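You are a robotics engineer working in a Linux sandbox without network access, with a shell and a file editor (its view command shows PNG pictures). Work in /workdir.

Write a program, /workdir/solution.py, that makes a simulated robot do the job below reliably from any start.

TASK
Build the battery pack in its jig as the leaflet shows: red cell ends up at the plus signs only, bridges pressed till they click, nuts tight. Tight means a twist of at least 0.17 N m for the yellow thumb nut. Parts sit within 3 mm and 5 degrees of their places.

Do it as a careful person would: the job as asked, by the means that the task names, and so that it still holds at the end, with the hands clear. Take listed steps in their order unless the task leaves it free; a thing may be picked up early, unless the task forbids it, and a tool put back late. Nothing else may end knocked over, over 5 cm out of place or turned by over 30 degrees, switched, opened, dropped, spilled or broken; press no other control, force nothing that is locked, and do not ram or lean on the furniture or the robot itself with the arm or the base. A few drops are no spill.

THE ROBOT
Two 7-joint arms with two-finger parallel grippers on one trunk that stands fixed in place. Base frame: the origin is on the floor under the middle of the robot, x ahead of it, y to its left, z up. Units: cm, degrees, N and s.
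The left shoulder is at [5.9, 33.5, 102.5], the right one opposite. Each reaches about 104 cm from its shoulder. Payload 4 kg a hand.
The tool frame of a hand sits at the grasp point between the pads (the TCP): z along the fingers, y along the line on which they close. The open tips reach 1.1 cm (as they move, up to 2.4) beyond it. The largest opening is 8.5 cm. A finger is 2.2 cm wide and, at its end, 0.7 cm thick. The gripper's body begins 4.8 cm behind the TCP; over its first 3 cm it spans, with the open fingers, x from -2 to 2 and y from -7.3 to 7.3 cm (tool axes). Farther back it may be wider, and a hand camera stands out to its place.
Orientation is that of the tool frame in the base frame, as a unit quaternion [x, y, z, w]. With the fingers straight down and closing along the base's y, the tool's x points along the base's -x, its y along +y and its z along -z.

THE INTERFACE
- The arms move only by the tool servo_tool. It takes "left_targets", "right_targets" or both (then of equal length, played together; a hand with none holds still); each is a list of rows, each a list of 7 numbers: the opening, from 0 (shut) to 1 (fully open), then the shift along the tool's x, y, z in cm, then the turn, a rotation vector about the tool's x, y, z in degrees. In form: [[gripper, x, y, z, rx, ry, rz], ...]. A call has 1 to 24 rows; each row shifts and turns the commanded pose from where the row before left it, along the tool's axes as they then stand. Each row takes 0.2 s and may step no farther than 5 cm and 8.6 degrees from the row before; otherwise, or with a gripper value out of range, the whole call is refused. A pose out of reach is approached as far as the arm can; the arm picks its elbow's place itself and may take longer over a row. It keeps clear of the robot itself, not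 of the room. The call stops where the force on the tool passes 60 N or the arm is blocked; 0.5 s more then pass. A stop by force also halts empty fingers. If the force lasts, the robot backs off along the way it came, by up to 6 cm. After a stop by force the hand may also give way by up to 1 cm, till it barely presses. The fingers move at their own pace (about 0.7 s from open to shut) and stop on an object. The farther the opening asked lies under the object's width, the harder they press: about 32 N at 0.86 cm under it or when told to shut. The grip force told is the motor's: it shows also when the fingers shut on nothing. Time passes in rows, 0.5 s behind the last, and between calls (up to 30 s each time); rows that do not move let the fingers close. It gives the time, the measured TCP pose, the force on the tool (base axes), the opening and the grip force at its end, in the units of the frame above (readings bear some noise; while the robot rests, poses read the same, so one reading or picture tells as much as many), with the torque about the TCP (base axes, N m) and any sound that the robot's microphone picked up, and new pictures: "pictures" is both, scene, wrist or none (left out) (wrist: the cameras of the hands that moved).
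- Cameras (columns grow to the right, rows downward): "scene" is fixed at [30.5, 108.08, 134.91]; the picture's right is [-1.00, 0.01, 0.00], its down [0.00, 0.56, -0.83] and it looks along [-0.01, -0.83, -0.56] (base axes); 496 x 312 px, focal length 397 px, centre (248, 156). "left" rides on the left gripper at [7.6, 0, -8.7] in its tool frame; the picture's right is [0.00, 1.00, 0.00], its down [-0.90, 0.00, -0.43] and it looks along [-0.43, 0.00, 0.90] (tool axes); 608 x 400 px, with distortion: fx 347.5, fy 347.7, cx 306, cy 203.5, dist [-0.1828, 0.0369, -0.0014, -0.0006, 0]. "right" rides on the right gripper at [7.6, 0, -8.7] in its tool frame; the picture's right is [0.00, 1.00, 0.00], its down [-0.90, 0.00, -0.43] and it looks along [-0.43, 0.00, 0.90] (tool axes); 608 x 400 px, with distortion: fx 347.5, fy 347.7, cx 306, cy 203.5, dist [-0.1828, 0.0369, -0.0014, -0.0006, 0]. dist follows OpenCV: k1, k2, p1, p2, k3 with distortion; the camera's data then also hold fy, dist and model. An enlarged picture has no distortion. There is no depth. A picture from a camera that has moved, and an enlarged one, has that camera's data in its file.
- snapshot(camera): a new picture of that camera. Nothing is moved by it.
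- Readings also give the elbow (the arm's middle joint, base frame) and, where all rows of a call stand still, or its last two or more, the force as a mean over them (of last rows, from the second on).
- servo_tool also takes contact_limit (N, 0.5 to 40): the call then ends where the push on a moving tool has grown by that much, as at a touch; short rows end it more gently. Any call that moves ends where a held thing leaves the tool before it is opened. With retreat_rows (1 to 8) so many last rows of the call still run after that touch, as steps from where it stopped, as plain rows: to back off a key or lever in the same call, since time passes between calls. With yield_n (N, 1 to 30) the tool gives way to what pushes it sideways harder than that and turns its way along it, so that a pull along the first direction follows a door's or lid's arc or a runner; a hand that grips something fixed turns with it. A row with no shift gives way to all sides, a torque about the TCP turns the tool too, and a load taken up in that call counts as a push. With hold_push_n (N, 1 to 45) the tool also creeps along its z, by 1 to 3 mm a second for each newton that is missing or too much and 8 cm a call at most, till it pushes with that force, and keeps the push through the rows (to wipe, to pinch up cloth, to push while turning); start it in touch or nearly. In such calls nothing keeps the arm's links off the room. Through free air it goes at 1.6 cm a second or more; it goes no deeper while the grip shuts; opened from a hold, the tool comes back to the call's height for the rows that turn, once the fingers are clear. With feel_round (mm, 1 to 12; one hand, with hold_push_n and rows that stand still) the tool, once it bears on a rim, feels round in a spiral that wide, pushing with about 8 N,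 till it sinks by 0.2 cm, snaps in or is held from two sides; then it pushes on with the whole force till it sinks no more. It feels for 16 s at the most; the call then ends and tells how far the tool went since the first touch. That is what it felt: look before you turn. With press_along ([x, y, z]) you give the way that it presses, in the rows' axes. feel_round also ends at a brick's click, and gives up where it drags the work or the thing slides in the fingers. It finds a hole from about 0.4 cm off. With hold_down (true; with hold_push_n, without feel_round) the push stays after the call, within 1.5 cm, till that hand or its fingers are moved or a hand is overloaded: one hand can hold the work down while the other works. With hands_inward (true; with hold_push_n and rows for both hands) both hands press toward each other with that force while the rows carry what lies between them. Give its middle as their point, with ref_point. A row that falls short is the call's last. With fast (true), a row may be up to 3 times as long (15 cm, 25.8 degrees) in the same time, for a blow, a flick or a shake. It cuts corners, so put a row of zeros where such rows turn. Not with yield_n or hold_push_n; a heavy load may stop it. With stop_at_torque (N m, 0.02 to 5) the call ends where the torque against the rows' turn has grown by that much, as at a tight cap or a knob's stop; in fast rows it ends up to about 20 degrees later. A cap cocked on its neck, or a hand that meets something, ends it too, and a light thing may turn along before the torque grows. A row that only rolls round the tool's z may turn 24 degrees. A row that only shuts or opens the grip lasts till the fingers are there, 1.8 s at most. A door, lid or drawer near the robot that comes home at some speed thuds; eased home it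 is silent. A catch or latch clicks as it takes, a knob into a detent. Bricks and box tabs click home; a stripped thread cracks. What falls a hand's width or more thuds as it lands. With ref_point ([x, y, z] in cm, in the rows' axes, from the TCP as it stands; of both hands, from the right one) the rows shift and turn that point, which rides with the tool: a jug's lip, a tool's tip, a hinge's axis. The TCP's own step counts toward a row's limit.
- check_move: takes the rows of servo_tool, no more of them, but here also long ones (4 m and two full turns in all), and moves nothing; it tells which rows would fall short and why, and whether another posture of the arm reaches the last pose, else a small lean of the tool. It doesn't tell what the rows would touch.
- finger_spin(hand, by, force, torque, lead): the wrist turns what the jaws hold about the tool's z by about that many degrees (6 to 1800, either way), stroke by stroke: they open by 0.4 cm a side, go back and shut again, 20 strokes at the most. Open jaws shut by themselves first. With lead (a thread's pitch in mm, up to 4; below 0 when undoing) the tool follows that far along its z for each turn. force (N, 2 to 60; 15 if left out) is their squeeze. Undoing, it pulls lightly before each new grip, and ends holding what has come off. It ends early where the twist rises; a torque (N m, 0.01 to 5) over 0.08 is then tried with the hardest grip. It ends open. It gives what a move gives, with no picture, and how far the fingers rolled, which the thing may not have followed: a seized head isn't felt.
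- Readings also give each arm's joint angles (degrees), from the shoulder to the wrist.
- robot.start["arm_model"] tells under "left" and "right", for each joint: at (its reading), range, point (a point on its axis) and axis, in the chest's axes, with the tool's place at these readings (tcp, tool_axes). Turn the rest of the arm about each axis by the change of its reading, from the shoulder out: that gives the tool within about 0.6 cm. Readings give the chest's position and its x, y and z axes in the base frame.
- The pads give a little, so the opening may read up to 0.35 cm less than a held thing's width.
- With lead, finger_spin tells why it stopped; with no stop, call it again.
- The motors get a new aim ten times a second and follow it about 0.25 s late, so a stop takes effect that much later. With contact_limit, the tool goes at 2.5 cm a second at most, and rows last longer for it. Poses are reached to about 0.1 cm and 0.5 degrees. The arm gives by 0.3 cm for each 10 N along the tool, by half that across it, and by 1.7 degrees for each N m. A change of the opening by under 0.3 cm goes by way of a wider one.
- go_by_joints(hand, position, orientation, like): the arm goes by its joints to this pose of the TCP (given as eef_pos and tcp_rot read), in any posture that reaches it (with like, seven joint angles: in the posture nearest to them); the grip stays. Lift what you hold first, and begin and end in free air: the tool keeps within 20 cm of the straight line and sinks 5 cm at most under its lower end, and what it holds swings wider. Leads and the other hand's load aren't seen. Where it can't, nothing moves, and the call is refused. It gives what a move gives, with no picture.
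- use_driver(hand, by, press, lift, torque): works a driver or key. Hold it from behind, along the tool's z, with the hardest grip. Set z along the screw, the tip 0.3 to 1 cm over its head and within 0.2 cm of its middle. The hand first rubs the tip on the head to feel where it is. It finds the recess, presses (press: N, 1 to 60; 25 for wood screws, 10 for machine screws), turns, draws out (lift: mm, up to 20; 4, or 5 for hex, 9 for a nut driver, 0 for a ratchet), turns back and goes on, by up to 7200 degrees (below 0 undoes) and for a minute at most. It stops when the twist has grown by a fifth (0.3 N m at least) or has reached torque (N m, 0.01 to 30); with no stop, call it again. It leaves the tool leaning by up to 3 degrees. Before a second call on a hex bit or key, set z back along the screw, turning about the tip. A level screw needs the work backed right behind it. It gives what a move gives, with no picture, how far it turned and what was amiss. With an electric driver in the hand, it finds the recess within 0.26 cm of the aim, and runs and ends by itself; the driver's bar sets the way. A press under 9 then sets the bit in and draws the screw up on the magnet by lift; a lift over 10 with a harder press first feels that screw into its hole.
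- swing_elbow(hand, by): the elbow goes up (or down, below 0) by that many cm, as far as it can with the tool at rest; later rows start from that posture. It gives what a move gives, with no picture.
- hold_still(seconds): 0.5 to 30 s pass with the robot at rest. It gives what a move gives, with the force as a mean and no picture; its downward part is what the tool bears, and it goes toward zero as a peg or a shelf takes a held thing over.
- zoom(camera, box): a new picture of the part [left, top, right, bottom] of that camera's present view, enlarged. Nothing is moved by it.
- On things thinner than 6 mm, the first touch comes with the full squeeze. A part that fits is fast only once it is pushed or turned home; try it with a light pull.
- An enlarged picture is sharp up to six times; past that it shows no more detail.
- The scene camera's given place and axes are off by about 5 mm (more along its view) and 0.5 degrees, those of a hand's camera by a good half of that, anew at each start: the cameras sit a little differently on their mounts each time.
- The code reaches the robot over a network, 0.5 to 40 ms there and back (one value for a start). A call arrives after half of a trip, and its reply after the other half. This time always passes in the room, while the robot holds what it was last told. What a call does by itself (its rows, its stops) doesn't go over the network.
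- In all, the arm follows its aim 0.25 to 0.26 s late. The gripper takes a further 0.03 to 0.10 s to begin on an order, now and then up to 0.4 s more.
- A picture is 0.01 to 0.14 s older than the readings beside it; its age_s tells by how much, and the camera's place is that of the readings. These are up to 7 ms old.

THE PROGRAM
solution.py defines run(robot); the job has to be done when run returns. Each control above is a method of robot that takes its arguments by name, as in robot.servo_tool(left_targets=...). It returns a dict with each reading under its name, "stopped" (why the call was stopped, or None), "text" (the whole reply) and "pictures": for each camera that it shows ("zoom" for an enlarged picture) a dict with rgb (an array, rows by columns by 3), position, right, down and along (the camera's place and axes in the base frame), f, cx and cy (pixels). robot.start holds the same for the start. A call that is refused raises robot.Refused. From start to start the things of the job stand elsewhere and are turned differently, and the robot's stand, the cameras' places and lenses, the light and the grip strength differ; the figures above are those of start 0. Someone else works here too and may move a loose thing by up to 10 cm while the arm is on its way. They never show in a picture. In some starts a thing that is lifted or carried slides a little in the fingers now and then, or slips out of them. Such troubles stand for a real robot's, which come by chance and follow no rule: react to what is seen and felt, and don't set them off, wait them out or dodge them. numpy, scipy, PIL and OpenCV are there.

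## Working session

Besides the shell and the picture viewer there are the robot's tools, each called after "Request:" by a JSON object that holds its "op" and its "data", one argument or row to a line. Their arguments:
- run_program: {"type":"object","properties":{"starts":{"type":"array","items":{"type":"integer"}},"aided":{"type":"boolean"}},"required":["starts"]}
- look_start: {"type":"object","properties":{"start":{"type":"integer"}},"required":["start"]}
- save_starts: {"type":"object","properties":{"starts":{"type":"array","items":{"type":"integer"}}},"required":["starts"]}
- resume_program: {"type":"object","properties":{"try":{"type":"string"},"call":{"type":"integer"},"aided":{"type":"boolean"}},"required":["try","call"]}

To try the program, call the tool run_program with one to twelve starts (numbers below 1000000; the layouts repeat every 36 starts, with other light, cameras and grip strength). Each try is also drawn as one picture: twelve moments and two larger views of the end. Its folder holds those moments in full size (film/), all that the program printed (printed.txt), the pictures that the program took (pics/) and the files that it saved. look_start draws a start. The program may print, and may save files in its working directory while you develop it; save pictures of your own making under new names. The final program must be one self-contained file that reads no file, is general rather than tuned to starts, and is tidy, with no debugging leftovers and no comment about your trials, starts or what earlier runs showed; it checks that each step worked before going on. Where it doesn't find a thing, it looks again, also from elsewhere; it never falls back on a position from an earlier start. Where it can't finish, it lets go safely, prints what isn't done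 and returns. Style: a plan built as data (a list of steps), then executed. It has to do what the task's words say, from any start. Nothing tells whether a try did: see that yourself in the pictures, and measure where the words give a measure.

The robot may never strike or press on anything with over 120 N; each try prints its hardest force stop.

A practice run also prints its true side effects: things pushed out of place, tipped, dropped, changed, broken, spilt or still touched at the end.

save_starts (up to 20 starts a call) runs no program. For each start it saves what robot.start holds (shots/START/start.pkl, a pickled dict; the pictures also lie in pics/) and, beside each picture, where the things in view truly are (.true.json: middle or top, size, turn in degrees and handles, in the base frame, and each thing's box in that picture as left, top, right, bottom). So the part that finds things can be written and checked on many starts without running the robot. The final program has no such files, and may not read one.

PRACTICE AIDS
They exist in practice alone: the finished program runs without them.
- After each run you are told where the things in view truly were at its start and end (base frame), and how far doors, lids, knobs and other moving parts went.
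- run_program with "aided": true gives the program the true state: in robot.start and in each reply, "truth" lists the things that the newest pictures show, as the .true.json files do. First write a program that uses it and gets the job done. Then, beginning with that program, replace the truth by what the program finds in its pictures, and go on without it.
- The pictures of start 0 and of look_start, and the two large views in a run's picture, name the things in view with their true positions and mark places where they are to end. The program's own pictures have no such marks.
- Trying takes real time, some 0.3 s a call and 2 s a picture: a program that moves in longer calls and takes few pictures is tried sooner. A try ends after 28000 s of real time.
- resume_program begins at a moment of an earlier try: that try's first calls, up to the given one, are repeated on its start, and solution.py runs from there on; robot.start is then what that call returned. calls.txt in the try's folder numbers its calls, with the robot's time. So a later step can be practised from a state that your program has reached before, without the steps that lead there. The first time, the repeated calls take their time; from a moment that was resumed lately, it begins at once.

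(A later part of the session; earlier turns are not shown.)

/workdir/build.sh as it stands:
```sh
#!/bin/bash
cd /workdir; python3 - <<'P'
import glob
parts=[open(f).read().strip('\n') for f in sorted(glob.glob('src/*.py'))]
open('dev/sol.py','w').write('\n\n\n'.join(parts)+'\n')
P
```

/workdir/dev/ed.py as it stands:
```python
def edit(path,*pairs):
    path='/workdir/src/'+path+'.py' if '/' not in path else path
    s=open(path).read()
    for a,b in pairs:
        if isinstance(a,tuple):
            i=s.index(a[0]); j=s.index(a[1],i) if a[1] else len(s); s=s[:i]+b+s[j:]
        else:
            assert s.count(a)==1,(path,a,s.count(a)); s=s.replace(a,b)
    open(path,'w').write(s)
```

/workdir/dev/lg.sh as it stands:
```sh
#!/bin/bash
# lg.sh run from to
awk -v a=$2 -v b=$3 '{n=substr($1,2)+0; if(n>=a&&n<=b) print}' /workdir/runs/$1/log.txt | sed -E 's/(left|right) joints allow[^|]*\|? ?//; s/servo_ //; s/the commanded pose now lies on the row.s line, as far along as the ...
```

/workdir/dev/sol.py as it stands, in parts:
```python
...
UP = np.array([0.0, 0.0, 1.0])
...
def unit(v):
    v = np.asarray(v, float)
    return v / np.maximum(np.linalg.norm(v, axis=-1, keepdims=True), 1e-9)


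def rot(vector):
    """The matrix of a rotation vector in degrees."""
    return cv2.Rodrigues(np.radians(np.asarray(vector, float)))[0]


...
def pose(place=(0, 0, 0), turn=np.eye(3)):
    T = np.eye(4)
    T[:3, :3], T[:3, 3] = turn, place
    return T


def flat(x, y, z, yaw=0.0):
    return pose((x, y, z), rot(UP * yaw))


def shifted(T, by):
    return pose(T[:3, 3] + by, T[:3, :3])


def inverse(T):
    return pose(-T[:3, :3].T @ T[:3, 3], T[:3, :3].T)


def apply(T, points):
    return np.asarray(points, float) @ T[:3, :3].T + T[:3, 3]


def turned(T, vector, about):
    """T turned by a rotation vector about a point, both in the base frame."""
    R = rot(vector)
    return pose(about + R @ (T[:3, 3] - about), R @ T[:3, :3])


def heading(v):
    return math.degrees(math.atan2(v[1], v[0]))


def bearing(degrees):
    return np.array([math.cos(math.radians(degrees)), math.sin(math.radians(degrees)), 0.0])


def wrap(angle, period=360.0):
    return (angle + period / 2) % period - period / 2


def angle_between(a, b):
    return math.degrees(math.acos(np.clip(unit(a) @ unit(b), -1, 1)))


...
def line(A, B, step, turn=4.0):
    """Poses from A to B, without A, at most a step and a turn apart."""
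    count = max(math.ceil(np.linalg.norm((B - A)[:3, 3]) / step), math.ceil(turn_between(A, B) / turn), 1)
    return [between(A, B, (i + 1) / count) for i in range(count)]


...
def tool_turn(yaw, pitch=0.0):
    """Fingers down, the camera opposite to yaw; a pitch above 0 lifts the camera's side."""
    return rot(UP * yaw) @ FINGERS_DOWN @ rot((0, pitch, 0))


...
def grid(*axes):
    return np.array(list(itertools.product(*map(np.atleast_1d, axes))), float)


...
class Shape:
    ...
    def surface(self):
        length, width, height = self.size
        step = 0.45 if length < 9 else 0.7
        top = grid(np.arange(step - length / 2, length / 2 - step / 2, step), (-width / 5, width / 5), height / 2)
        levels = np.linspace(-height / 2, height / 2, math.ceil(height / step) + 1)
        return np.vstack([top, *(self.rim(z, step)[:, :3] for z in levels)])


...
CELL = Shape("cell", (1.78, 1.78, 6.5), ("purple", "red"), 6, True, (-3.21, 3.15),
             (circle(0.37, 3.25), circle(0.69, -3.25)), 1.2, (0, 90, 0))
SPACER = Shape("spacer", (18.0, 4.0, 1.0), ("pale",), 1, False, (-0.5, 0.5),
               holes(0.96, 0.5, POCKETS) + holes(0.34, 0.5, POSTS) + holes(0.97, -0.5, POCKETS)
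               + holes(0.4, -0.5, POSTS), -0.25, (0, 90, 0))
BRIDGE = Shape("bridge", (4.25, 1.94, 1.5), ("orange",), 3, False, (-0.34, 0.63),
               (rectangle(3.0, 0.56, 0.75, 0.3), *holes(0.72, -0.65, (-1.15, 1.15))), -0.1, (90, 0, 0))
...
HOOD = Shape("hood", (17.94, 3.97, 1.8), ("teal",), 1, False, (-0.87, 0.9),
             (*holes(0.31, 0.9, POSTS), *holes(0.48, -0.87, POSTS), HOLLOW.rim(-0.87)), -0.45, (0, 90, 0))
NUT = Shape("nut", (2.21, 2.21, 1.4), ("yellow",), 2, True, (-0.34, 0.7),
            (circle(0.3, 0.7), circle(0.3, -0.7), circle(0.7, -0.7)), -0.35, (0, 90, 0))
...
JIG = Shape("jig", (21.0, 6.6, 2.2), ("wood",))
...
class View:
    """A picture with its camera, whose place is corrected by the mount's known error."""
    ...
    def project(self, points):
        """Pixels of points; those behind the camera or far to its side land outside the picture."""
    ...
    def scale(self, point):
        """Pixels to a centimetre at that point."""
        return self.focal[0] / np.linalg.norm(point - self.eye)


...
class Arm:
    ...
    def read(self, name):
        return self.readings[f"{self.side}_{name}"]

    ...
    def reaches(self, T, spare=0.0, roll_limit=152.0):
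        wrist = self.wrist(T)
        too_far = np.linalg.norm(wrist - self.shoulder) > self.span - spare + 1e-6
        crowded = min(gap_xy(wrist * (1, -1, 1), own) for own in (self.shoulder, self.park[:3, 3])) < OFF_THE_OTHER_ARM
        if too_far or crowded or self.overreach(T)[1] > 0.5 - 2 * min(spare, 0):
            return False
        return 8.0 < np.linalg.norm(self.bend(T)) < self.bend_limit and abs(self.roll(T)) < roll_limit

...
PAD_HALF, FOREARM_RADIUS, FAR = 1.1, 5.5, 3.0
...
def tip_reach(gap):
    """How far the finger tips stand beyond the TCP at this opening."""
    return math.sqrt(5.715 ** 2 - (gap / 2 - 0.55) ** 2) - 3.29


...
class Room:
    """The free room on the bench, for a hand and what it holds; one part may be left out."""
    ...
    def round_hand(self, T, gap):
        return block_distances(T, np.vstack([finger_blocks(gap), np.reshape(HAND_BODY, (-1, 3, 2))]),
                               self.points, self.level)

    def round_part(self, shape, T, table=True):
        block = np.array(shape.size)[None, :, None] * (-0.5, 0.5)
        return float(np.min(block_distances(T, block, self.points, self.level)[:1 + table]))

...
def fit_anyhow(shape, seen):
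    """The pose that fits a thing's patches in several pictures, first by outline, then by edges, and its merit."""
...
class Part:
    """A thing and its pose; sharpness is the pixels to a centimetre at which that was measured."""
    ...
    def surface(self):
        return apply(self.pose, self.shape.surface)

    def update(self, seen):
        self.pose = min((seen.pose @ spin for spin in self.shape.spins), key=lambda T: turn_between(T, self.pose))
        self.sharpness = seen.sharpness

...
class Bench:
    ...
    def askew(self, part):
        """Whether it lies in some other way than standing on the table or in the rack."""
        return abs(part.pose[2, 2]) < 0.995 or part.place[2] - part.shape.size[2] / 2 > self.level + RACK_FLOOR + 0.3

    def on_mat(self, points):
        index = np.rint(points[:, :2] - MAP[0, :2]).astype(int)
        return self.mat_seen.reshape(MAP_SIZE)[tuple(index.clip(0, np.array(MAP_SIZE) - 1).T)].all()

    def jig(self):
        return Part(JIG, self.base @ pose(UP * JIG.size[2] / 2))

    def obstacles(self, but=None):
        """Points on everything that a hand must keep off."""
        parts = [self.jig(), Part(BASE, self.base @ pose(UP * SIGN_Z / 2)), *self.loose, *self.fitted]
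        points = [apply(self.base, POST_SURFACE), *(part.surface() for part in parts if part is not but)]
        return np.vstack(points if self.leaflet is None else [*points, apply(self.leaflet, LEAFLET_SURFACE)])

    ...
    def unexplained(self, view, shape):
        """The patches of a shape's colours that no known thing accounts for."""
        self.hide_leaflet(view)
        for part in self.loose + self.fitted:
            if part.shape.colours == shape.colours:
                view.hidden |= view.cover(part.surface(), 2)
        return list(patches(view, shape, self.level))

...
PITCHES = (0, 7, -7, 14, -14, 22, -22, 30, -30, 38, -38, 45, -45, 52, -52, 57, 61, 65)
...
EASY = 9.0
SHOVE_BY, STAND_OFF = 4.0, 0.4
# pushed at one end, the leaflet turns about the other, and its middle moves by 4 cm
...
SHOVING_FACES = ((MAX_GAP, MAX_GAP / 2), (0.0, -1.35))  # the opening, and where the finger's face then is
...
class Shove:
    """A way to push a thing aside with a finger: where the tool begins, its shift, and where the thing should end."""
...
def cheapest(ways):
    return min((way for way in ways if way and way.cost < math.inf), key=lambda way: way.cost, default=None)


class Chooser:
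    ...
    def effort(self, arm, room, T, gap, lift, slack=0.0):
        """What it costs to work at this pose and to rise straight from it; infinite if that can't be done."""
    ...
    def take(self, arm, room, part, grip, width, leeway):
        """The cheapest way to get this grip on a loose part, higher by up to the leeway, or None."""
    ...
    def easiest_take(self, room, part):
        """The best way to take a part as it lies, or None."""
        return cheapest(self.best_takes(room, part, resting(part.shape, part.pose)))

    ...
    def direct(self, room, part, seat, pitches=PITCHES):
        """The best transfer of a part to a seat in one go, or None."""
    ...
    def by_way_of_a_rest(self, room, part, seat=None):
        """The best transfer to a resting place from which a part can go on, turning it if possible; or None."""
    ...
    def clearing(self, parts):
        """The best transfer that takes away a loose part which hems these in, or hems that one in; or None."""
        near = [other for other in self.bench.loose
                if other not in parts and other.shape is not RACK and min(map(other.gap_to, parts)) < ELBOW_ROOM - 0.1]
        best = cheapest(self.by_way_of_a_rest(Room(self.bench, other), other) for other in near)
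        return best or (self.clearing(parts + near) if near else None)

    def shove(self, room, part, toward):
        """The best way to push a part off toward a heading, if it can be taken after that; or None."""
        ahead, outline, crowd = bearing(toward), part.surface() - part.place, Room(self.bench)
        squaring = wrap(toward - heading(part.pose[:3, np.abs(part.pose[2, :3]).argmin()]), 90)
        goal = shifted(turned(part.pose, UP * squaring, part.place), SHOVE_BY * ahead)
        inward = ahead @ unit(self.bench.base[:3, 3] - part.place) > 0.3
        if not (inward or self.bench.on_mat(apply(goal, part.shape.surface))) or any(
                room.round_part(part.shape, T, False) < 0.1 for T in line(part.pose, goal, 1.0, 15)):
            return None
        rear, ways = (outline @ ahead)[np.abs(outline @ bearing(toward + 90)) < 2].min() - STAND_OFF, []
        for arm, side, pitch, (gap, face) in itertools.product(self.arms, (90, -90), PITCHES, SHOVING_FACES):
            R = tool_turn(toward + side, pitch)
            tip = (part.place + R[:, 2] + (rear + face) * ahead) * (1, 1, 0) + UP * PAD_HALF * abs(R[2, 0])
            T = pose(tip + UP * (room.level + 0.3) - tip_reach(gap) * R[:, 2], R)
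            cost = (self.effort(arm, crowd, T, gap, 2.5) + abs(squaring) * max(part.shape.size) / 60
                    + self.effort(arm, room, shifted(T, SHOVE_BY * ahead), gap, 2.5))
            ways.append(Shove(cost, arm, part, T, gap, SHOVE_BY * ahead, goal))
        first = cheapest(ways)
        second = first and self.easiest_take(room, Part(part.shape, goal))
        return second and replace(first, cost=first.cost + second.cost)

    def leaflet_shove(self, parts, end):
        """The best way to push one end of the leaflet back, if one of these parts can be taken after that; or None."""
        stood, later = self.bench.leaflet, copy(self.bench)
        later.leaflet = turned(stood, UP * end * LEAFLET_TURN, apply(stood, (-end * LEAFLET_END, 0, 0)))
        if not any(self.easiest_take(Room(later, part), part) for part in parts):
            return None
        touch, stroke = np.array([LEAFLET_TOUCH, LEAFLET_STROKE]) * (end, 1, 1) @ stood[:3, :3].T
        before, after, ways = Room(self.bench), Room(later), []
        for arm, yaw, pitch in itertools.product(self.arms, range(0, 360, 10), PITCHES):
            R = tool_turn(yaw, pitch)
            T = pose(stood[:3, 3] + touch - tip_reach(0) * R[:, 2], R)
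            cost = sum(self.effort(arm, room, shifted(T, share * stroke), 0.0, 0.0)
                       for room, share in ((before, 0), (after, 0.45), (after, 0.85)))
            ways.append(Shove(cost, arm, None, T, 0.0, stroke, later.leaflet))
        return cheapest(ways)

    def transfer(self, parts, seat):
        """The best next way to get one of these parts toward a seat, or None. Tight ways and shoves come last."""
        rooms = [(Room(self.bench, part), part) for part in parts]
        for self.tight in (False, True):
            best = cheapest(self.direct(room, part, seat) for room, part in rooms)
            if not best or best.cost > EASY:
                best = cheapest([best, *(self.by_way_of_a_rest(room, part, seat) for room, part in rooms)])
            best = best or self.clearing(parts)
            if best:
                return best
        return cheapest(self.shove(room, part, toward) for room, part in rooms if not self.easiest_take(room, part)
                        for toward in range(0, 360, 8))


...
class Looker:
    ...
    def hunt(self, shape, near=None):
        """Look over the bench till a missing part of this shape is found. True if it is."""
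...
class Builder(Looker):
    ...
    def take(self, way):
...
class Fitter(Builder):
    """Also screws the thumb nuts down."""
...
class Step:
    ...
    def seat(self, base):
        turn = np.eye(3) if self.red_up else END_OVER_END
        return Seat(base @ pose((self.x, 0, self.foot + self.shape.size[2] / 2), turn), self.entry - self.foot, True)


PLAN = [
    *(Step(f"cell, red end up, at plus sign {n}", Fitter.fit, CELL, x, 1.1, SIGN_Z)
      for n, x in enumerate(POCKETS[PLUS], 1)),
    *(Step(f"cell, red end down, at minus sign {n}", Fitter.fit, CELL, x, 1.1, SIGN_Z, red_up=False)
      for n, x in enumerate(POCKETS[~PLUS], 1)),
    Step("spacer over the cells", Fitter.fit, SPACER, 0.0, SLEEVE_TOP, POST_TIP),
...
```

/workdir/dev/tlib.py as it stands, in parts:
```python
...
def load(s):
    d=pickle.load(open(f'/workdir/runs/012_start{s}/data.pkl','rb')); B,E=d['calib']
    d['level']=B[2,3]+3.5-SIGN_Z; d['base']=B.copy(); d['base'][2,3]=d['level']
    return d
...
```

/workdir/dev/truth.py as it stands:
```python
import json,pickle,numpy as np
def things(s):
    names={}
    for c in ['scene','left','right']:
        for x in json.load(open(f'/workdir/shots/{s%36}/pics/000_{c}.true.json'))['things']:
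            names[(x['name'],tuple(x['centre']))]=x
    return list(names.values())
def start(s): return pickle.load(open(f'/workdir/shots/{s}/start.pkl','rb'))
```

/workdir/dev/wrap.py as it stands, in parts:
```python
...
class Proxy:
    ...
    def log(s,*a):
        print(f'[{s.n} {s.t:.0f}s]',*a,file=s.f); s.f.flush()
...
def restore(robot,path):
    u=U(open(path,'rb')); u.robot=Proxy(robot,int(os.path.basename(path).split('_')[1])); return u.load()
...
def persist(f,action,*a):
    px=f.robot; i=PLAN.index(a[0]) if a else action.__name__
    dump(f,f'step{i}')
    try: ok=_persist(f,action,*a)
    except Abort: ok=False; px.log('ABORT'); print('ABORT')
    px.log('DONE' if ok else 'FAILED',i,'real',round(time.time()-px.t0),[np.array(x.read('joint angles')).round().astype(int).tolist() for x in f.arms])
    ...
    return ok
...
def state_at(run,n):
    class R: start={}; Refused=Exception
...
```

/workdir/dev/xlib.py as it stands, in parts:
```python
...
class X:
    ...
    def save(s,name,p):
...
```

```bash
cd /workdir && cat > /tmp/c0.py <<'E'
import sys,json; sys.path.insert(0,'/workdir/dev')
from wrap import *
def state():
    f=state_at('066_start318',44); B=f.bench
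    B.loose=[p for p in B.loose if p.shape not in(CELL,SPACER)]
    B.fitted=[Part(CELL,s.seat(B.base).pose) for s in PLAN[:6]]
    return f
def measured(f):
    seen=[]; arm=f.arms[0]; place=np.array([66.8,-4.9,75.])
    for n in (243,246,250,253):
        d=json.load(open(f'/workdir/runs/065_start318/pics/{n}_right.json')); d['rgb']=cv2.imread(f'/workdir/runs/065_start318/pics/{n}_right.png')[:,:,::-1].copy()
        v=View(d,arm.camera_error)
        off={p:np.linalg.norm(p.middle-v.project(place))/v.scale(place) for p in f.bench.unexplained(v,SPACER)}
        seen+=[p for p in off if off[p]==min(off.values())<9.5]
    return fit_anyhow(SPACER,seen)
E
cat > /tmp/c.py <<'E'
exec(open('/tmp/c0.py').read())
f=state(); B=f.bench; T,m=measured(f); print(T,m); np.save('/tmp/sp318.npy',T)
part=Part(SPACER,T,10.); B.loose.append(part); C=f.chooser; room=Room(B,part)
print('in base axes',apply(inverse(B.base),part.place),'clear',room.round_part(SPACER,T,False),'askew',B.askew(part))
t=time.time(); print(C.transfer([part],PLAN[6].seat(B.base)),time.time()-t)
C.tight=True
for toward in range(0,360,8):
    ahead=bearing(toward)
    squaring = wrap(toward - heading(part.pose[:3, np.abs(part.pose[2, :3]).argmin()]), 90)
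    goal = shifted(turned(part.pose, UP * squaring, part.place), SHOVE_BY * ahead)
    cl=[round(room.round_part(SPACER,X,False),2) for X in line(part.pose,goal,1.0,15)]
    e=C.easiest_take(room,Part(SPACER,goal)) if min(cl)>-1.2 else 'x'
    print(toward,round(squaring),cl,e if e in(None,'x') else round(e.cost,1))
E
python3 /tmp/c.py
```

```text
[[-0.75  0.65  0.1  66.79]
 [-0.66 -0.74 -0.1  -4.91]
 [ 0.01 -0.14  0.99 75.1 ]
 [ 0.    0.    0.    1.  ]] 0.9631585943672134
in base axes [-2.29  5.24  0.9 ] clear -0.40338285537212926 askew True
None 11.070841073989868
0 -41 [-0.5, -0.49, -0.49, -0.49] 2.6
8 -33 [-0.47, -0.5, -0.49, -0.49, -0.49] 3.0
16 -25 [-0.46, -0.5, -0.5, -0.48] 4.5
24 -17 [-0.43, -0.46, -0.49, -0.49, -0.49] 5.6
32 -9 [-0.42, -0.43, -0.44, -0.46] 7.4
40 -1 [-0.4, -0.39, -0.39, -0.38, -0.38] 10.1
48 7 [-0.38, -0.28, -0.2, -0.35, -0.45] None
56 15 [-0.3, -0.48, -0.5, -0.5, -0.49] None
64 23 [-0.49, -0.5, -0.5, -0.48] None
72 31 [-0.49, -0.49, -0.49, -0.48] 10.1
80 39 [-0.5, -0.49, -0.5, -0.5] 8.7
88 -43 [-0.49, -0.5, -0.5, -0.5] 7.8
96 -35 [-0.49, -0.5, -0.49, -0.5] 8.1
104 -27 [-0.49, -0.49, -0.5, -0.5] 9.5
112 -19 [-0.49, -0.49, -0.5, -0.5] 11.2
120 -11 [-0.48, -0.43, -0.5, -0.5] None
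128 -3 [-0.47, -0.43, -0.44, -0.5, -0.5] None
136 5 [-0.5, -0.48, -0.44, -0.5, -0.5] None
144 13 [-0.5, -0.46, -0.5, -0.5] None
152 21 [-0.5, -0.5, -0.5, -0.49] None
160 29 [-0.5, -0.5, -0.5, -0.5, -0.49] None
168 37 [-0.5, -0.49, -0.5, -0.49] None
176 45 [-0.49, -0.48, -0.49, -0.49] 8.3
184 -37 [-0.5, -0.5, -0.49, -0.5] 7.9
192 -29 [-0.5, -0.49, -0.5, -0.5] 9.1
200 -21 [-0.5, -0.49, -0.49, -0.49, -0.49] None
208 -13 [-0.5, -0.5, -0.5, -0.49] None
216 -5 [-0.44, -0.48, -0.5, -0.5, -0.5] None
224 3 [-0.4, -0.39, -0.38, -0.34, -0.28] None
232 11 [-0.16, 0.05, -0.14, -0.35, -0.44] None
240 19 [0.05, -0.37, -0.45, -0.46] 6.7
248 27 [-0.11, -0.45, -0.44, -0.46] 5.0
256 35 [-0.24, -0.45, -0.45, -0.42] 3.8
264 43 [-0.41, -0.46, -0.46, -0.45] 2.7
272 -39 [-0.49, -0.49, -0.49, -0.48] 2.6
280 -31 [-0.44, -0.46, -0.48, -0.49] 2.6
288 -23 [-0.39, -0.34, -0.27, -0.15] 2.6
296 -15 [-0.16, 0.13, 0.52, 0.68] 2.7
304 -7 [-0.01, 0.5, 1.05, 1.61, 1.42] 2.7
312 1 [0.2, 1.0, 1.81, 2.62, 2.25] 3.0
320 9 [0.45, 1.49, 2.07, 2.64, 3.0] 3.0
328 17 [0.79, 1.22, 1.65, 2.07] 3.0
336 25 [0.46, 0.57, 0.7, 0.83, 0.95] 3.5
344 33 [0.18, 0.08, 0.0, -0.09] 3.5
352 41 [0.0, -0.35, -0.43, -0.44, -0.43] 3.7
```

```bash
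cd /workdir && cp dev/sol.py /tmp/sol_v5.py && python3 - <<'P'
import sys; sys.path.insert(0,'dev')
from ed import edit
edit('50_bench',
 ('''    def obstacles(self, but=None):
''','''    def off_jig(self, points):
        """How far each point is from the jig's outline on the table; below 0 over the jig."""
        return (np.abs(apply(inverse(self.base), points)[:, :2]) - np.array(JIG.size[:2]) / 2).max(1)

    def obstacles(self, but=None):
'''))
edit('60_choose',
 ("SHOVE_BY, STAND_OFF = 4.0, 0.4","SHOVES_BY, STAND_OFF = (4.0, 8.0), 0.4"),
 ('''    def shove(self, room, part, toward):
''','''    def slides_freely(self, room, part, goal):
        """Whether a part can slide to a goal; one that touches the jig may slide along it."""
        bench, round_jig = self.bench, copy(room)
        round_jig.points = room.points[bench.off_jig(room.points) > 0.05]
        least = min(bench.off_jig(part.surface()).min() - 0.3, 0.1)
        return all(bench.off_jig(apply(T, part.shape.surface)).min() > least
                   and round_jig.round_part(part.shape, T, False) > 0.1 for T in line(part.pose, goal, 1.0, 15))

    def shove(self, room, part, toward, by):
'''),
 ("part.place), SHOVE_BY * ahead)\n        inward","part.place), by * ahead)\n        inward"),
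 ('''        if not (inward or self.bench.on_mat(apply(goal, part.shape.surface))) or any(
                room.round_part(part.shape, T, False) < 0.1 for T in line(part.pose, goal, 1.0, 15)):
            return None
''','''        if not (inward or self.bench.on_mat(apply(goal, part.shape.surface))):
            return None
        if not self.slides_freely(room, part, goal):
            return None
'''),
 ('''                    + self.effort(arm, room, shifted(T, SHOVE_BY * ahead), gap, 2.5))
            ways.append(Shove(cost, arm, part, T, gap, SHOVE_BY * ahead, goal))
''','''                    + max(self.effort(arm, room, later, gap, 2.5) for later in line(T, shifted(T, by * ahead), 4.1)))
            ways.append(Shove(cost, arm, part, T, gap, by * ahead, goal))
'''),
 ('''        return cheapest(self.shove(room, part, toward) for room, part in rooms if not self.easiest_take(room, part)
                        for toward in range(0, 360, 8))''',
  '''        hemmed_in = [(room, part) for room, part in rooms if not self.easiest_take(room, part)]
        for by in SHOVES_BY:
            best = best or cheapest(self.shove(room, part, toward, by) for room, part in hemmed_in
                                    for toward in heading(self.bench.base[:3, 0]) + np.arange(0, 360, 7.5))
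        return best'''))
P
./build.sh; python3 dev/lint.py | tail -4; grep -n "SHOVE_BY" dev/sol.py
cat > /tmp/c.py <<'E'
exec(open('/tmp/c0.py').read())
f=state(); B=f.bench; T=np.load('/tmp/sp318.npy')
part=Part(SPACER,T,10.); B.loose.append(part); C=f.chooser
t=time.time(); w=C.transfer([part],PLAN[6].seat(B.base)); print(time.time()-t)
print(w and (type(w).__name__,w.cost,w.arm.side,w.take,w.gap,w.shift,angle_between(w.take[:3,2],-UP)))
E
python3 /tmp/c.py; nproc
```

```text
UNDEFINED top z
UNDEFINED top way
unknown attrs set()
long lines []
18.215821266174316
None
2
```

```bash
cd /workdir && cat > /tmp/d.py <<'E'
exec(open('/tmp/c0.py').read())
f=state(); B=f.bench; T=np.load('/tmp/sp318.npy')
part=Part(SPACER,T,10.); B.loose.append(part); C=f.chooser; C.tight=True; room=Room(B,part); crowd=Room(B)
h=heading(B.base[:3,0]); print(h,heading(T[:3,0]), B.off_jig(part.surface()).min())
for toward in h+np.arange(0,360,7.5):
  for by in (4,8):
    ahead=bearing(toward); outline=part.surface()-part.place
    squaring = wrap(toward - heading(part.pose[:3, np.abs(part.pose[2, :3]).argmin()]), 90)
    goal = shifted(turned(part.pose, UP * squaring, part.place), by * ahead)
    fr=C.slides_freely(room,part,goal)
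    near=abs(ahead@T[:3,0])>0.97
    if not (fr or near): continue
    rear=(outline @ ahead)[np.abs(outline @ bearing(toward + 90)) < 2].min() - STAND_OFF
    n=0;m=0;best=(-9,)
    for arm, side, pitch, (gap, face) in itertools.product(C.arms, (90, -90), PITCHES, SHOVING_FACES):
        R = tool_turn(toward + side, pitch)
        tip = (part.place + R[:, 2] + (rear + face) * ahead) * (1, 1, 0) + UP * PAD_HALF * abs(R[2, 0])
        X = pose(tip + UP * (room.level + 0.3) - tip_reach(gap) * R[:, 2], R)
        a=C.effort(arm,crowd,X,gap,2.5)<math.inf; n+=a; m+=a and C.effort(arm,room,shifted(X,by*ahead),gap,2.5)<math.inf
        if arm.reaches(X):
            th=crowd.round_hand(X,gap)[0]; best=max(best,(round(th.min(),2),int(th.argmin()),arm.side,side,pitch,gap))
    e=C.easiest_take(room,Part(SPACER,goal))
    print(round(toward%360,1),by,'free',fr,'mat',B.on_mat(apply(goal,SPACER.surface)),'starts',n,'ends',m,'take',e and round(e.cost,1),best)
E
python3 /tmp/d.py
```

```text
-135.00417044980952 -138.5260348008498 -0.6360181431401655
225.0 4 free True mat False starts 2 ends 0 take None (np.float64(0.4), 2, 'left', -90, 14, 0.0)
225.0 8 free True mat False starts 2 ends 2 take None (np.float64(0.4), 2, 'left', -90, 14, 0.0)
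232.5 4 free True mat False starts 1 ends 0 take 10.8 (np.float64(0.14), 3, 'left', -90, 7, 0.0)
232.5 8 free False mat False starts 1 ends 1 take 7.9 (np.float64(0.14), 3, 'left', -90, 7, 0.0)
255.0 8 free True mat False starts 0 ends 0 take 2.7 (np.float64(-0.59), 3, 'right', 90, 0, 0.0)
262.5 8 free True mat False starts 0 ends 0 take 2.5 (np.float64(-0.9), 7, 'right', -90, -7, 8.5)
292.5 4 free True mat False starts 0 ends 0 take 2.7 (np.float64(-0.85), 7, 'right', -90, 14, 0.0)
300.0 4 free True mat True starts 0 ends 0 take 2.7 (np.float64(-0.77), 7, 'right', -90, 22, 0.0)
307.5 4 free True mat True starts 0 ends 0 take 2.8 (np.float64(-0.9), 7, 'right', -90, -7, 8.5)
315.0 4 free True mat True starts 0 ends 0 take 3.0 (np.float64(-0.93), 7, 'right', -90, 22, 8.5)
322.5 4 free True mat True starts 0 ends 0 take 3.0 (np.float64(-0.88), 7, 'right', -90, -7, 0.0)
330.0 4 free True mat True starts 0 ends 0 take 3.1 (np.float64(-0.75), 5, 'left', -90, -22, 0.0)
337.5 4 free True mat True starts 0 ends 0 take 3.5 (np.float64(-0.77), 5, 'right', -90, 38, 8.5)
345.0 4 free True mat False starts 0 ends 0 take 3.5 (np.float64(-0.64), 3, 'right', -90, 38, 8.5)
352.5 4 free True mat False starts 0 ends 0 take 3.7 (np.float64(-0.66), 5, 'right', -90, 52, 8.5)
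30.0 4 free False mat False starts 0 ends 0 take 7.2 (np.float64(-0.4), 3, 'right', -90, 7, 8.5)
30.0 8 free False mat False starts 0 ends 0 take 4.9 (np.float64(-0.4), 3, 'right', -90, 7, 8.5)
37.5 4 free True mat False starts 0 ends 0 take 9.0 (np.float64(-0.31), 1, 'right', -90, 38, 8.5)
37.5 8 free False mat False starts 0 ends 0 take 6.3 (np.float64(-0.31), 1, 'right', -90, 38, 8.5)
45.0 4 free True mat False starts 10 ends 8 take None (np.float64(0.43), 3, 'right', 90, -30, 0.0)
45.0 8 free True mat False starts 10 ends 8 take None (np.float64(0.43), 3, 'right', 90, -30, 0.0)
52.5 4 free False mat False starts 9 ends 9 take None (np.float64(0.46), 2, 'right', -90, 30, 0.0)
52.5 8 free False mat False starts 9 ends 8 take None (np.float64(0.46), 2, 'right', -90, 30, 0.0)
210.0 4 free False mat False starts 6 ends 0 take None (np.float64(0.5), 3, 'left', 90, -22, 0.0)
210.0 8 free False mat False starts 6 ends 0 take 9.5 (np.float64(0.5), 3, 'left', 90, -22, 0.0)
217.5 4 free False mat False starts 2 ends 0 take None (np.float64(0.49), 3, 'left', 90, -14, 0.0)
217.5 8 free False mat False starts 2 ends 0 take 8.2 (np.float64(0.49), 3, 'left', 90, -14, 0.0)
```

```bash
cd /workdir && python3 - <<'P'
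import sys; sys.path.insert(0,'dev')
from ed import edit
edit('60_choose',
 (("    def shove(self, room, part, toward, by):","    def leaflet_shove"),
 '''    def shove(self, room, part, angle, by):
        """The best way to push a part off at an angle to its level axis, if it can be taken after that; or None."""
        bench, crowd = self.bench, Room(self.bench)
        toward = heading(part.pose[:3, np.abs(part.pose[2, :3]).argmin()]) + angle
        ahead, across, outline = bearing(toward), bearing(toward + 90), part.surface() - part.place
        goal = shifted(turned(part.pose, UP * wrap(angle, 90), part.place), by * ahead)
        ending = apply(goal, part.shape.surface)
        inward = ahead @ unit(bench.base[:3, 3] - part.place) > 0.3
        if not ((inward or bench.on_mat(ending[bench.off_jig(ending) > 4])) and self.slides_freely(room, part, goal)):
            return None
        rear, first = (outline @ ahead)[np.abs(outline @ across) < 2].min() - STAND_OFF, None
        for aside, arm, side, pitch, (gap, face) in itertools.product(
                SHOVES_ASIDE, self.arms, (90, -90), PITCHES, SHOVING_FACES):
            R = tool_turn(toward + side, pitch)
            tip = (part.place + R[:, 2] + (rear + face) * ahead + aside * across) * (1, 1, 0)
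            T = pose(tip + UP * (room.level + 0.3 + PAD_HALF * abs(R[2, 0])) - tip_reach(gap) * R[:, 2], R)
            cost = abs(wrap(angle, 90)) * max(part.shape.size) / 60 + 3 * abs(aside)
            for there, passing in ((crowd, T), *((room, later) for later in line(T, shifted(T, by * ahead), 4.1))):
                if cost + abs(pitch) / 10 < (first.cost if first else math.inf):
                    cost += self.effort(arm, there, passing, gap, 2.5)
                else:
                    cost = math.inf
            first = cheapest([first, Shove(cost, arm, part, T, gap, by * ahead, goal)])
        second = first and self.easiest_take(room, Part(part.shape, goal))
        return second and replace(first, cost=first.cost + second.cost)

'''),
 ("SHOVES_BY, STAND_OFF = (4.0, 8.0), 0.4","SHOVES_BY, SHOVES_ASIDE, STAND_OFF = (4.0, 8.0), (0.0, 0.8, -0.8), 0.4"),
 ('''self.shove(room, part, toward, by) for room, part in hemmed_in
                                    for toward in heading(self.bench.base[:3, 0]) + np.arange(0, 360, 7.5))''',
  '''self.shove(room, part, angle, by)
                                    for room, part in hemmed_in for angle in np.arange(0, 360, 7.5))'''))
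P
./build.sh; python3 dev/lint.py | tail -3; python3 /tmp/c.py
```

```text
UNDEFINED top way
unknown attrs set()
long lines []
41.74312996864319
('Shove', np.float64(16.201653583886653), 'right', array([[  0.66,  -0.75,  -0.08,  59.37],
       [ -0.74,  -0.66,   0.09, -12.76],
       [ -0.12,   0.  ,  -0.99,  77.01],
       [  0.  ,   0.  ,   0.  ,   1.  ]]), 0.0, array([3.  , 2.65, 0.  ]), 6.9999999999999725)
```

```bash
cd /workdir && cat > solution.py <<'E'
import sys; sys.path.insert(0,'/workdir/dev')
from wrap import *
def run(robot):
    f=restore(robot,'/workdir/runs/066_start318/state_44_ready.pkl'); px=f.robot; B=f.bench; px.limit=px.n+330
    sol.print=lambda *a: (px.log('PRINT',*a), print(str(a[0])[:70]))
    for a in f.arms:
        a.readings.update({k:v for k,v in robot.start.items() if k not in('pictures','truth')}); a.aim=a.tool; a.opening=a.gap
    B.loose=[p for p in B.loose if p.shape not in(CELL,SPACER)]
    B.fitted=[Part(CELL,s.seat(B.base).pose) for s in PLAN[:6]]
    f.hunt(SPACER,np.array([61.5,-2.8,85.]))
    for step in PLAN[6:7]:
        print(step.words, sol.persist(f,step.action,step))
    sol.persist(f,Fitter.withdraw)
E
cp solution.py dev/h_318.py
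```

```text
(no output)
```

Request:
{"op": "resume_program", "data": {
  "try": "065_start318",
  "call": 206,
  "aided": true
}}

```text
start 318: the program ran to its end; ended at 550 s after 149 calls; force stops 0; side effects: none; picture: runs/067_start318/film.png
truly, at the start (base frame, cm): purple cell middle [72.7, 16.8, 77.4], turned -166.0 degrees; purple cell middle [68.2, 22.3, 77.8], turned -135.0 degrees; purple cell middle [58.2, 22.3, 77.4], turned -73.0 degrees; purple cell middle [64.3, 18.3, 77.8], turned -135.0 degrees; purple cell middle [54.3, 7.4, 77.4], turned -99.0 degrees; purple cell middle [62.3, 16.3, 77.8], turned -135.0 degrees; cell spacer middle [36.1, 0.1, 74.7], turned -114.0 degrees; pack hood middle [47.0, -5.0, 75.1], turned -124.0 degrees; link bridge middle [74.3, 23.7, 74.8], turned 139.0 degrees; link bridge middle [81.5, 3.2, 74.9], turned -159.0 degrees; link bridge middle [73.7, 7.2, 74.9], turned 40.0 degrees; yellow thumb nut middle [49.9, -16.2, 74.9], turned 50.0 degrees; yellow thumb nut middle [58.6, -18.4, 74.9], turned 32.0 degrees; pack base middle [61.5, -2.8, 79.9], turned -135.0 degrees; leaflet middle [77.0, -24.0, 87.5], turned -126.0 degrees
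truly, at the end (base frame, cm): purple cell middle [59.1, -5.3, 78.5], turned -167.0 degrees; purple cell middle [57.4, -7.0, 78.5], turned -165.0 degrees; purple cell middle [62.3, -2.0, 78.5], turned -57.0 degrees; purple cell middle [60.7, -3.7, 78.5], turned -150.0 degrees; purple cell middle [65.5, 1.2, 78.5], turned 6.0 degrees; purple cell middle [63.9, -0.4, 78.5], turned -135.0 degrees; cell spacer middle [61.5, -2.8, 81.7], turned -135.0 degrees; pack hood middle [47.0, -5.0, 75.1], turned -124.0 degrees; link bridge middle [74.3, 23.7, 74.8], turned 139.0 degrees; link bridge middle [81.5, 3.2, 74.9], turned -159.0 degrees; link bridge middle [73.7, 7.2, 74.9], turned 40.0 degrees; yellow thumb nut middle [49.9, -16.2, 74.9], turned 50.0 degrees; yellow thumb nut middle [58.6, -18.4, 74.9], turned 32.0 degrees
spacer over the cells True
Trouble: 1.00235 is not a number from 0 to 1.
Trouble: 1.00235 is not a number from 0 to 1.
Trouble: 1.00235 is not a number from 0 to 1.
Trouble: 1.00235 is not a number from 0 to 1.
Trouble: 1.00235 is not a number from 0 to 1.
Trouble: 1.00235 is not a number from 0 to 1.
Trouble: 1.00235 is not a number from 0 to 1.
Trouble: 1.00235 is not a number from 0 to 1.
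Trouble: 1.00235 is not a number from 0 to 1.
Trouble: 1.00235 is not a number from 0 to 1.
```

```bash
cd /workdir && cp dev/final_v5.py solution.py; dev/lg.sh 067_start318 44 400 | grep -v "views_round\|tour\|LOAD" | cut -c1-170 | head -90
```

```text
[60 371s] approach>travel r 24 [59.79,-13.22,83.37] F [-0.3,-0.7,0.7] g 0.01 23.0 
[61 372s] approach>travel r 2 [59.87,-13.37,82.74] F [-0.5,-1.5,1.0] g 0.01 22.8 
[63 373s] approach>follow_part>look_at snapshot right pic 6
[64 375s] approach r 3 {cl: 6} [59.56,-12.93,78.74] F [0.3,0.5,0.1] g 0.01 23.3 
[66 376s] approach>follow_part>look_at snapshot right pic 7
[67 378s] shove r 4 {cl: 4} [59.43,-12.73,76.92] F [0.2,-0.5,-1.2] g 0.01 22.9 
[68 380s] shove r 8 {cl: 6} [62.28,-10.18,77.09] F [0.4,-0.4,0.5] g 0.01 23.2 
[69 381s] shove r 1 [61.96,-10.44,77.09] F [0.3,0.8,-0.2] g 0.01 23.4 
[70 382s] shove r 5 [62.34,-10.82,82.08] F [0.5,-0.5,0.2] g 0.01 22.7 
[71 390s] approach>travel r 19 [74.84,0.63,82.91] F [-0.8,-0.9,0.0] g 5.32 0.0 
[73 391s] approach>follow_part>look_at snapshot right pic 8
[74 394s] approach r 3 {cl: 6} [74.56,1.5,78.91] F [0.1,-0.5,-0.2] g 5.32 0.1 
[76 395s] approach>follow_part>look_at snapshot right pic 9
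[92 424s] approach>travel r 18 [74.26,0.49,82.84] F [-0.1,-0.7,-0.4] g 5.29 0.0 
[94 425s] approach>follow_part>look_at snapshot right pic 15
[95 427s] approach r 3 {cl: 6} [74.57,1.42,79.0] F [0.7,0.0,-0.1] g 5.29 0.0 
[97 428s] approach>follow_part>look_at snapshot right pic 16
[113 458s] approach>travel r 18 [74.24,0.51,82.87] F [-0.8,-0.3,0.2] g 5.33 0.0 
[115 459s] approach>follow_part>look_at snapshot right pic 22
[116 462s] approach r 3 {cl: 6} [74.5,1.49,79.02] F [0.6,-0.1,-0.2] g 5.33 0.0 
[118 463s] approach>follow_part>look_at snapshot right pic 23
[134 492s] approach>travel r 18 [74.22,0.39,82.84] F [0.6,-0.3,-0.2] g 5.29 0.1 
[136 493s] approach>follow_part>look_at snapshot right pic 29
[137 496s] approach r 3 {cl: 6} [74.66,1.43,79.06] F [0.2,-0.6,-0.4] g 5.29 0.1 
[138 497s] take r 2 [74.65,1.58,78.41] F [0.5,0.1,-0.2] g 5.29 0.0 
[139 498s] take r 3 {cl: 4} [74.6,1.91,77.27] F [0.4,-0.1,0.4] g 5.29 0.0 
[140 500s] take>grip r 1 [74.6,1.91,77.3] F [-0.3,0.4,-0.2] g 4.0 28.2 
[141 501s] take r 3 [74.62,1.75,79.83] F [-0.6,-0.3,0.7] g 4.0 28.7 
[142 504s] put>travel r 15 [73.08,-4.79,79.5] F [-0.2,-0.7,0.2] g 4.0 28.6 
[144 505s] put>check_grip snapshot right pic 30
[145 507s] put r 3 {cl: 4} [72.99,-4.96,78.18] F [0.2,0.0,0.4] g 4.0 28.7 
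[146 508s] put r 2 {cl: 4} [73.05,-4.94,77.88] F [0.7,0.4,-0.6] g 4.0 28.6 
[147 509s] put r 10 {cl: 4} [73.09,-4.97,77.05] F [0.6,-0.1,-0.1] g 4.0 28.6 stopped in row 6 : TOUCH; 
[148 510s] let_go>grip r 1 [73.04,-4.94,77.08] F [0.6,0.2,-0.2] g 5.05 0.1 
[149 511s] let_go r 2 [72.86,-5.28,78.75] F [0.4,-0.1,-0.2] g 5.05 0.0 
[150 514s] approach>travel r 9 [67.92,-9.94,82.62] F [0.7,0.5,0.9] g 5.37 0.1 
[152 515s] approach>follow_part>look_at snapshot right pic 31
[153 515s] approach>follow_part>look_at>shows_wide_mouth zoom right pic 32
[154 518s] approach r 3 {cl: 6} [68.08,-10.15,78.25] F [0.6,0.1,-0.2] g 5.37 0.1 
[156 518s] approach>follow_part>look_at snapshot right pic 33
[157 518s] approach>follow_part>look_at>shows_wide_mouth zoom right pic 34
[158 520s] take r 2 [68.1,-9.92,77.84] F [-0.5,-1.1,0.3] g 5.37 0.1 
[159 521s] take r 3 {cl: 4} [68.1,-10.08,76.55] F [0.0,0.7,-0.5] g 5.37 0.1 
[160 522s] take>grip r 1 [68.11,-10.07,76.59] F [-0.4,-0.5,0.0] g 4.0 29.1 
[161 523s] take r 3 [68.06,-10.08,79.22] F [-0.3,0.6,-1.3] g 4.0 28.4 
[162 526s] put>travel r 12 [61.27,-2.75,89.37] F [0.2,0.1,0.2] g 4.0 29.3 
[164 527s] put>check_grip snapshot right pic 35
[165 529s] put r 3 {cl: 4} [61.66,-2.82,88.37] F [-0.3,0.3,-0.7] g 4.0 29.0 
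[166 530s] put r 2 {cl: 4} [61.43,-2.82,87.72] F [0.6,-0.5,-0.6] g 4.0 28.5 
[167 534s] put r 24 {cl: 4} [61.41,-2.88,83.6] F [0.3,-0.6,0.6] g 4.0 28.7 stopped in row 20 : TOUCH; 
[168 535s] let_go>grip r 1 [61.41,-2.87,83.6] F [0.7,0.4,-0.4] g 5.05 0.1 
[169 536s] let_go r 2 [61.47,-2.91,85.41] F [-0.8,0.3,-0.7] g 5.05 0.0 
[171 537s] snapshot right pic 36
[171 537s] SEATED 0.88 [-0.03 0.01 0.05]
[171 537s] DONE 6 real 266 [[33,53,10,58,-9,69,22],[-16,18,44,83,-13,84,14]]
[172 538s] withdraw>recover>grip r 1 [61.46,-2.91,85.4] F [0.2,-0.2,-0.1] g 5.05 0.1 
[173 539s] withdraw>recover r 3 [61.47,-2.85,91.22] F [-0.4,0.4,0.1] g 5.05 0.1 
[174 543s] withdraw>travel r 18 [35.28,-63.96,108.29] F [0.7,-0.1,-0.7] g 5.05 0.0 
[174 543s] withdraw>travel servo_tool REFUSED 1.00235 is not a number from 0 to 1
[174 543s] PRINT Trouble: 1.00235 is not a number from 0 to 1.
[174 543s] TROUBLE 1.00235 is not a number from 0 to 1
[175 544s] withdraw>travel r 1 [35.01,-63.89,108.13] F [-0.1,0.1,-0.4] g 5.05 0.1 
[175 544s] withdraw>travel servo_tool REFUSED 1.00235 is not a number from 0 to 1
[175 544s] PRINT Trouble: 1.00235 is not a number from 0 to 1.
[175 544s] TROUBLE 1.00235 is not a number from 0 to 1
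[176 545s] withdraw>travel r 1 [35.01,-64.02,107.96] F [0.4,-0.3,-0.2] g 5.05 0.1 
[176 545s] withdraw>travel servo_tool REFUSED 1.00235 is not a number from 0 to 1
[176 545s] PRINT Trouble: 1.00235 is not a number from 0 to 1.
[176 545s] TROUBLE 1.00235 is not a number from 0 to 1
[177 546s] withdraw>travel r 1 [35.03,-64.06,108.01] F [0.5,-0.3,-0.7] g 5.05 0.0 
[177 546s] withdraw>travel servo_tool REFUSED 1.00235 is not a number from 0 to 1
[177 546s] PRINT Trouble: 1.00235 is not a number from 0 to 1.
[177 546s] TROUBLE 1.00235 is not a number from 0 to 1
[178 546s] withdraw>travel r 1 [34.93,-63.97,107.93] F [0.6,-0.1,-0.7] g 5.05 0.0 
[178 546s] withdraw>travel servo_tool REFUSED 1.00235 is not a number from 0 to 1
[178 546s] PRINT Trouble: 1.00235 is not a number from 0 to 1.
[178 546s] TROUBLE 1.00235 is not a number from 0 to 1
[179 547s] withdraw>travel r 1 [34.96,-64.01,107.97] F [1.2,-0.5,0.0] g 5.05 0.0 
[179 547s] withdraw>travel servo_tool REFUSED 1.00235 is not a number from 0 to 1
[179 547s] PRINT Trouble: 1.00235 is not a number from 0 to 1.
[179 547s] TROUBLE 1.00235 is not a number from 0 to 1
[180 548s] withdraw>travel r 1 [34.96,-64.02,108.11] F [0.5,0.4,0.2] g 5.05 0.1 
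[180 548s] withdraw>travel servo_tool REFUSED 1.00235 is not a number from 0 to 1
[180 548s] PRINT Trouble: 1.00235 is not a number from 0 to 1.
[180 548s] TROUBLE 1.00235 is not a number from 0 to 1
[181 549s] withdraw>travel r 1 [34.99,-64.01,108.03] F [0.1,0.3,0.6] g 5.05 0.1 
[181 549s] withdraw>travel servo_tool REFUSED 1.00235 is not a number from 0 to 1
[181 549s] PRINT Trouble: 1.00235 is not a number from 0 to 1.
[181 549s] TROUBLE 1.00235 is not a number from 0 to 1
[182 549s] withdraw>travel r 1 [34.99,-64.02,108.02] F [-0.6,-0.3,-0.8] g 5.05 0.1 
```

```bash
cd /workdir && grep -n "opening = " dev/sol.py; grep -l "\] shove" runs/*/log.txt | tr '\n' ' '; cat > /tmp/e.py <<'E'
exec(open('/tmp/c0.py').read())
import importlib.util
cases={'a':[(BRIDGE,(2,4.1,0.75),0,np.eye(3)),(NUT,(0,4.3,0.7),0,np.eye(3)),(SPACER,(0,-5.2,0.5),0,np.eye(3))],
       'b':[(CELL,(1,4.1,0.89),0,rot((0,90,0))),(HOOD,(1,5.3,0.9),2,np.eye(3))]}[sys.argv[1]]
for shape,p,yaw,R in cases:
    f=state(); B=f.bench
    if shape in (HOOD,): B.loose=[q for q in B.loose if q.shape is not HOOD]
    part=Part(shape,B.base@flat(*p,yaw)@pose(turn=R),10.); B.loose.append(part)
    step=next(s for s in PLAN if s.shape is shape); t=time.time()
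    if shape is CELL: B.fitted.pop(0)
    w=f.chooser.transfer([part],step.seat(B.base))
    print(shape.name,p,w and (type(w).__name__,w.part.shape.name,round(w.cost,1),getattr(w,'shift',None)),'%.0fs'%(time.time()-t),flush=True)
E
(OMP_NUM_THREADS=1 timeout 200 python3 /tmp/e.py a & OMP_NUM_THREADS=1 timeout 200 python3 /tmp/e.py b; wait)
```

```text
381:        self.opening = min(self.gap, MAX_GAP)
502:        self.opening = self.opening if gap is None else gap
runs/048_start241/log.txt runs/048_start242/log.txt runs/048_start243/log.txt runs/048_start245/log.txt runs/048_start246/log.txt runs/067_start318/log.txt cell (1, 4.1, 0.89) ('Transfer', 'cell', np.float64(10.0), None) 10s
hood (1, 5.3, 0.9) ('Shove', 'hood', np.float64(16.3), array([6.17, 5.09, 0.  ])) 87s
```

```bash
cd /workdir && cat > /tmp/g.py <<'E'
exec(open('/tmp/c0.py').read())
f=state(); B=f.bench; C=f.chooser
shape,p={'a':(BRIDGE,(2,4.1,0.75)),'b':(NUT,(0,4.3,0.7))}[sys.argv[1]]
part=Part(shape,B.base@flat(*p,0),10.); B.loose.append(part); seat=next(s for s in PLAN if s.shape is shape).seat(B.base); room=Room(B,part)
def T(name,fn):
    t=time.time(); w=fn(); print(shape.name,name,w and round(w.cost,1),'%.1fs'%(time.time()-t),flush=True); return w
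C.tight=True
T('direct',lambda:C.direct(room,part,seat)); T('rest',lambda:C.by_way_of_a_rest(room,part,seat)); T('clear',lambda:C.clearing([part])); T('easiest',lambda:C.easiest_take(room,part))
for a in (0,7.5,45,90,180): T(f'shove {a}',lambda:C.shove(room,part,a,4.0))
T('shove 0 8',lambda:C.shove(room,part,0,8.0))
E
(OMP_NUM_THREADS=1 timeout 60 python3 /tmp/g.py a & OMP_NUM_THREADS=1 timeout 60 python3 /tmp/g.py b; wait)
```

```text
bridge direct None 4.4s
nut direct None 8.3s
bridge rest None 7.3s
bridge clear None 0.0s
nut rest None 7.7s
nut clear None 0.0s
bridge easiest None 7.8s
nut easiest None 8.3s
bridge shove 0 None 11.8s
bridge shove 7.5 None 4.5s
nut shove 0 None 11.7s
bridge shove 45 None 4.2s
bridge shove 90 None 4.2s
nut shove 7.5 10.8 10.8s
nut shove 45 None 4.5s
nut shove 90 None 4.2s
bridge shove 180 None 12.8s
```

```bash
cd /workdir && python3 - <<'P'
import sys; sys.path.insert(0,'dev')
from ed import edit
edit('60_choose',
 ('''        for aside, arm, side, pitch, (gap, face) in itertools.product(
                SHOVES_ASIDE, self.arms, (90, -90), PITCHES, SHOVING_FACES):
            R = tool_turn(toward + side, pitch)
            tip = (part.place + R[:, 2] + (rear + face) * ahead + aside * across) * (1, 1, 0)
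''','''        behind = part.place + rear * ahead
        asides = [aside for aside in SHOVES_ASIDE
                  if bench.off_jig(behind + grid((0, -0.7), (aside - 0.5, aside + 0.5)) @ (ahead, across)).min() > 0]
        for aside, arm, side, pitch, (gap, face) in itertools.product(
                asides, self.arms, (90, -90), PITCHES, SHOVING_FACES):
            R = tool_turn(toward + side, pitch)
            tip = (behind + R[:, 2] + face * ahead + aside * across) * (1, 1, 0)
'''))
P
./build.sh; python3 dev/lint.py | tail -3; sed -n '/def slides_freely/,/def leaflet_shove/p' dev/sol.py
sed -i "s/^cases=.*/cases={'a':[(BRIDGE,(2,4.1,0.75),0,np.eye(3))],/" /tmp/e.py
(OMP_NUM_THREADS=1 timeout 170 python3 /tmp/e.py a & OMP_NUM_THREADS=1 timeout 100 python3 /tmp/c.py; wait)
```

```text
UNDEFINED top way
unknown attrs set()
long lines []
    def slides_freely(self, room, part, goal):
        """Whether a part can slide to a goal; one that touches the jig may slide along it."""
        bench, round_jig = self.bench, copy(room)
        round_jig.points = room.points[bench.off_jig(room.points) > 0.05]
        least = min(bench.off_jig(part.surface()).min() - 0.3, 0.1)
        return all(bench.off_jig(apply(T, part.shape.surface)).min() > least
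                   and round_jig.round_part(part.shape, T, False) > 0.1 for T in line(part.pose, goal, 1.0, 15))

    def shove(self, room, part, angle, by):
        """The best way to push a part off at an angle to its level axis, if it can be taken after that; or None."""
        bench, crowd = self.bench, Room(self.bench)
        toward = heading(part.pose[:3, np.abs(part.pose[2, :3]).argmin()]) + angle
        ahead, across, outline = bearing(toward), bearing(toward + 90), part.surface() - part.place
        goal = shifted(turned(part.pose, UP * wrap(angle, 90), part.place), by * ahead)
        ending = apply(goal, part.shape.surface)
        inward = ahead @ unit(bench.base[:3, 3] - part.place) > 0.3
        if not ((inward or bench.on_mat(ending[bench.off_jig(ending) > 4])) and self.slides_freely(room, part, goal)):
            return None
        rear, first = (outline @ ahead)[np.abs(outline @ across) < 2].min() - STAND_OFF, None
        behind = part.place + rear * ahead
        asides = [aside for aside in SHOVES_ASIDE
                  if bench.off_jig(behind + grid((0, -0.7), (aside - 0.5, aside + 0.5)) @ (ahead, across)).min() > 0]
        for aside, arm, side, pitch, (gap, face) in itertools.product(
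                asides, self.arms, (90, -90), PITCHES, SHOVING_FACES):
            R = tool_turn(toward + side, pitch)
            tip = (behind + R[:, 2] + face * ahead + aside * across) * (1, 1, 0)
            T = pose(tip + UP * (room.level + 0.3 + PAD_HALF * abs(R[2, 0])) - tip_reach(gap) * R[:, 2], R)
            cost = abs(wrap(angle, 90)) * max(part.shape.size) / 60 + 3 * abs(aside)
            for there, passing in ((crowd, T), *((room, later) for later in line(T, shifted(T, by * ahead), 4.1))):
                if cost + abs(pitch) / 10 < (first.cost if first else math.inf):
                    cost += self.effort(arm, there, passing, gap, 2.5)
                else:
                    cost = math.inf
            first = cheapest([first, Shove(cost, arm, part, T, gap, by * ahead, goal)])
        second = first and self.easiest_take(room, Part(part.shape, goal))
        return second and replace(first, cost=first.cost + second.cost)

    def leaflet_shove(self, parts, end):
15.250182628631592
('Shove', np.float64(16.201653583886642), 'right', array([[  0.66,  -0.75,  -0.08,  59.37],
       [ -0.74,  -0.66,   0.09, -12.76],
       [ -0.12,   0.  ,  -0.99,  77.01],
       [  0.  ,   0.  ,   0.  ,   1.  ]]), 0.0, array([3.  , 2.65, 0.  ]), 6.9999999999999725)
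bridge (2, 4.1, 0.75) ('Shove', 'bridge', np.float64(14.2), array([6.35, 4.87, 0.  ])) 85s
```

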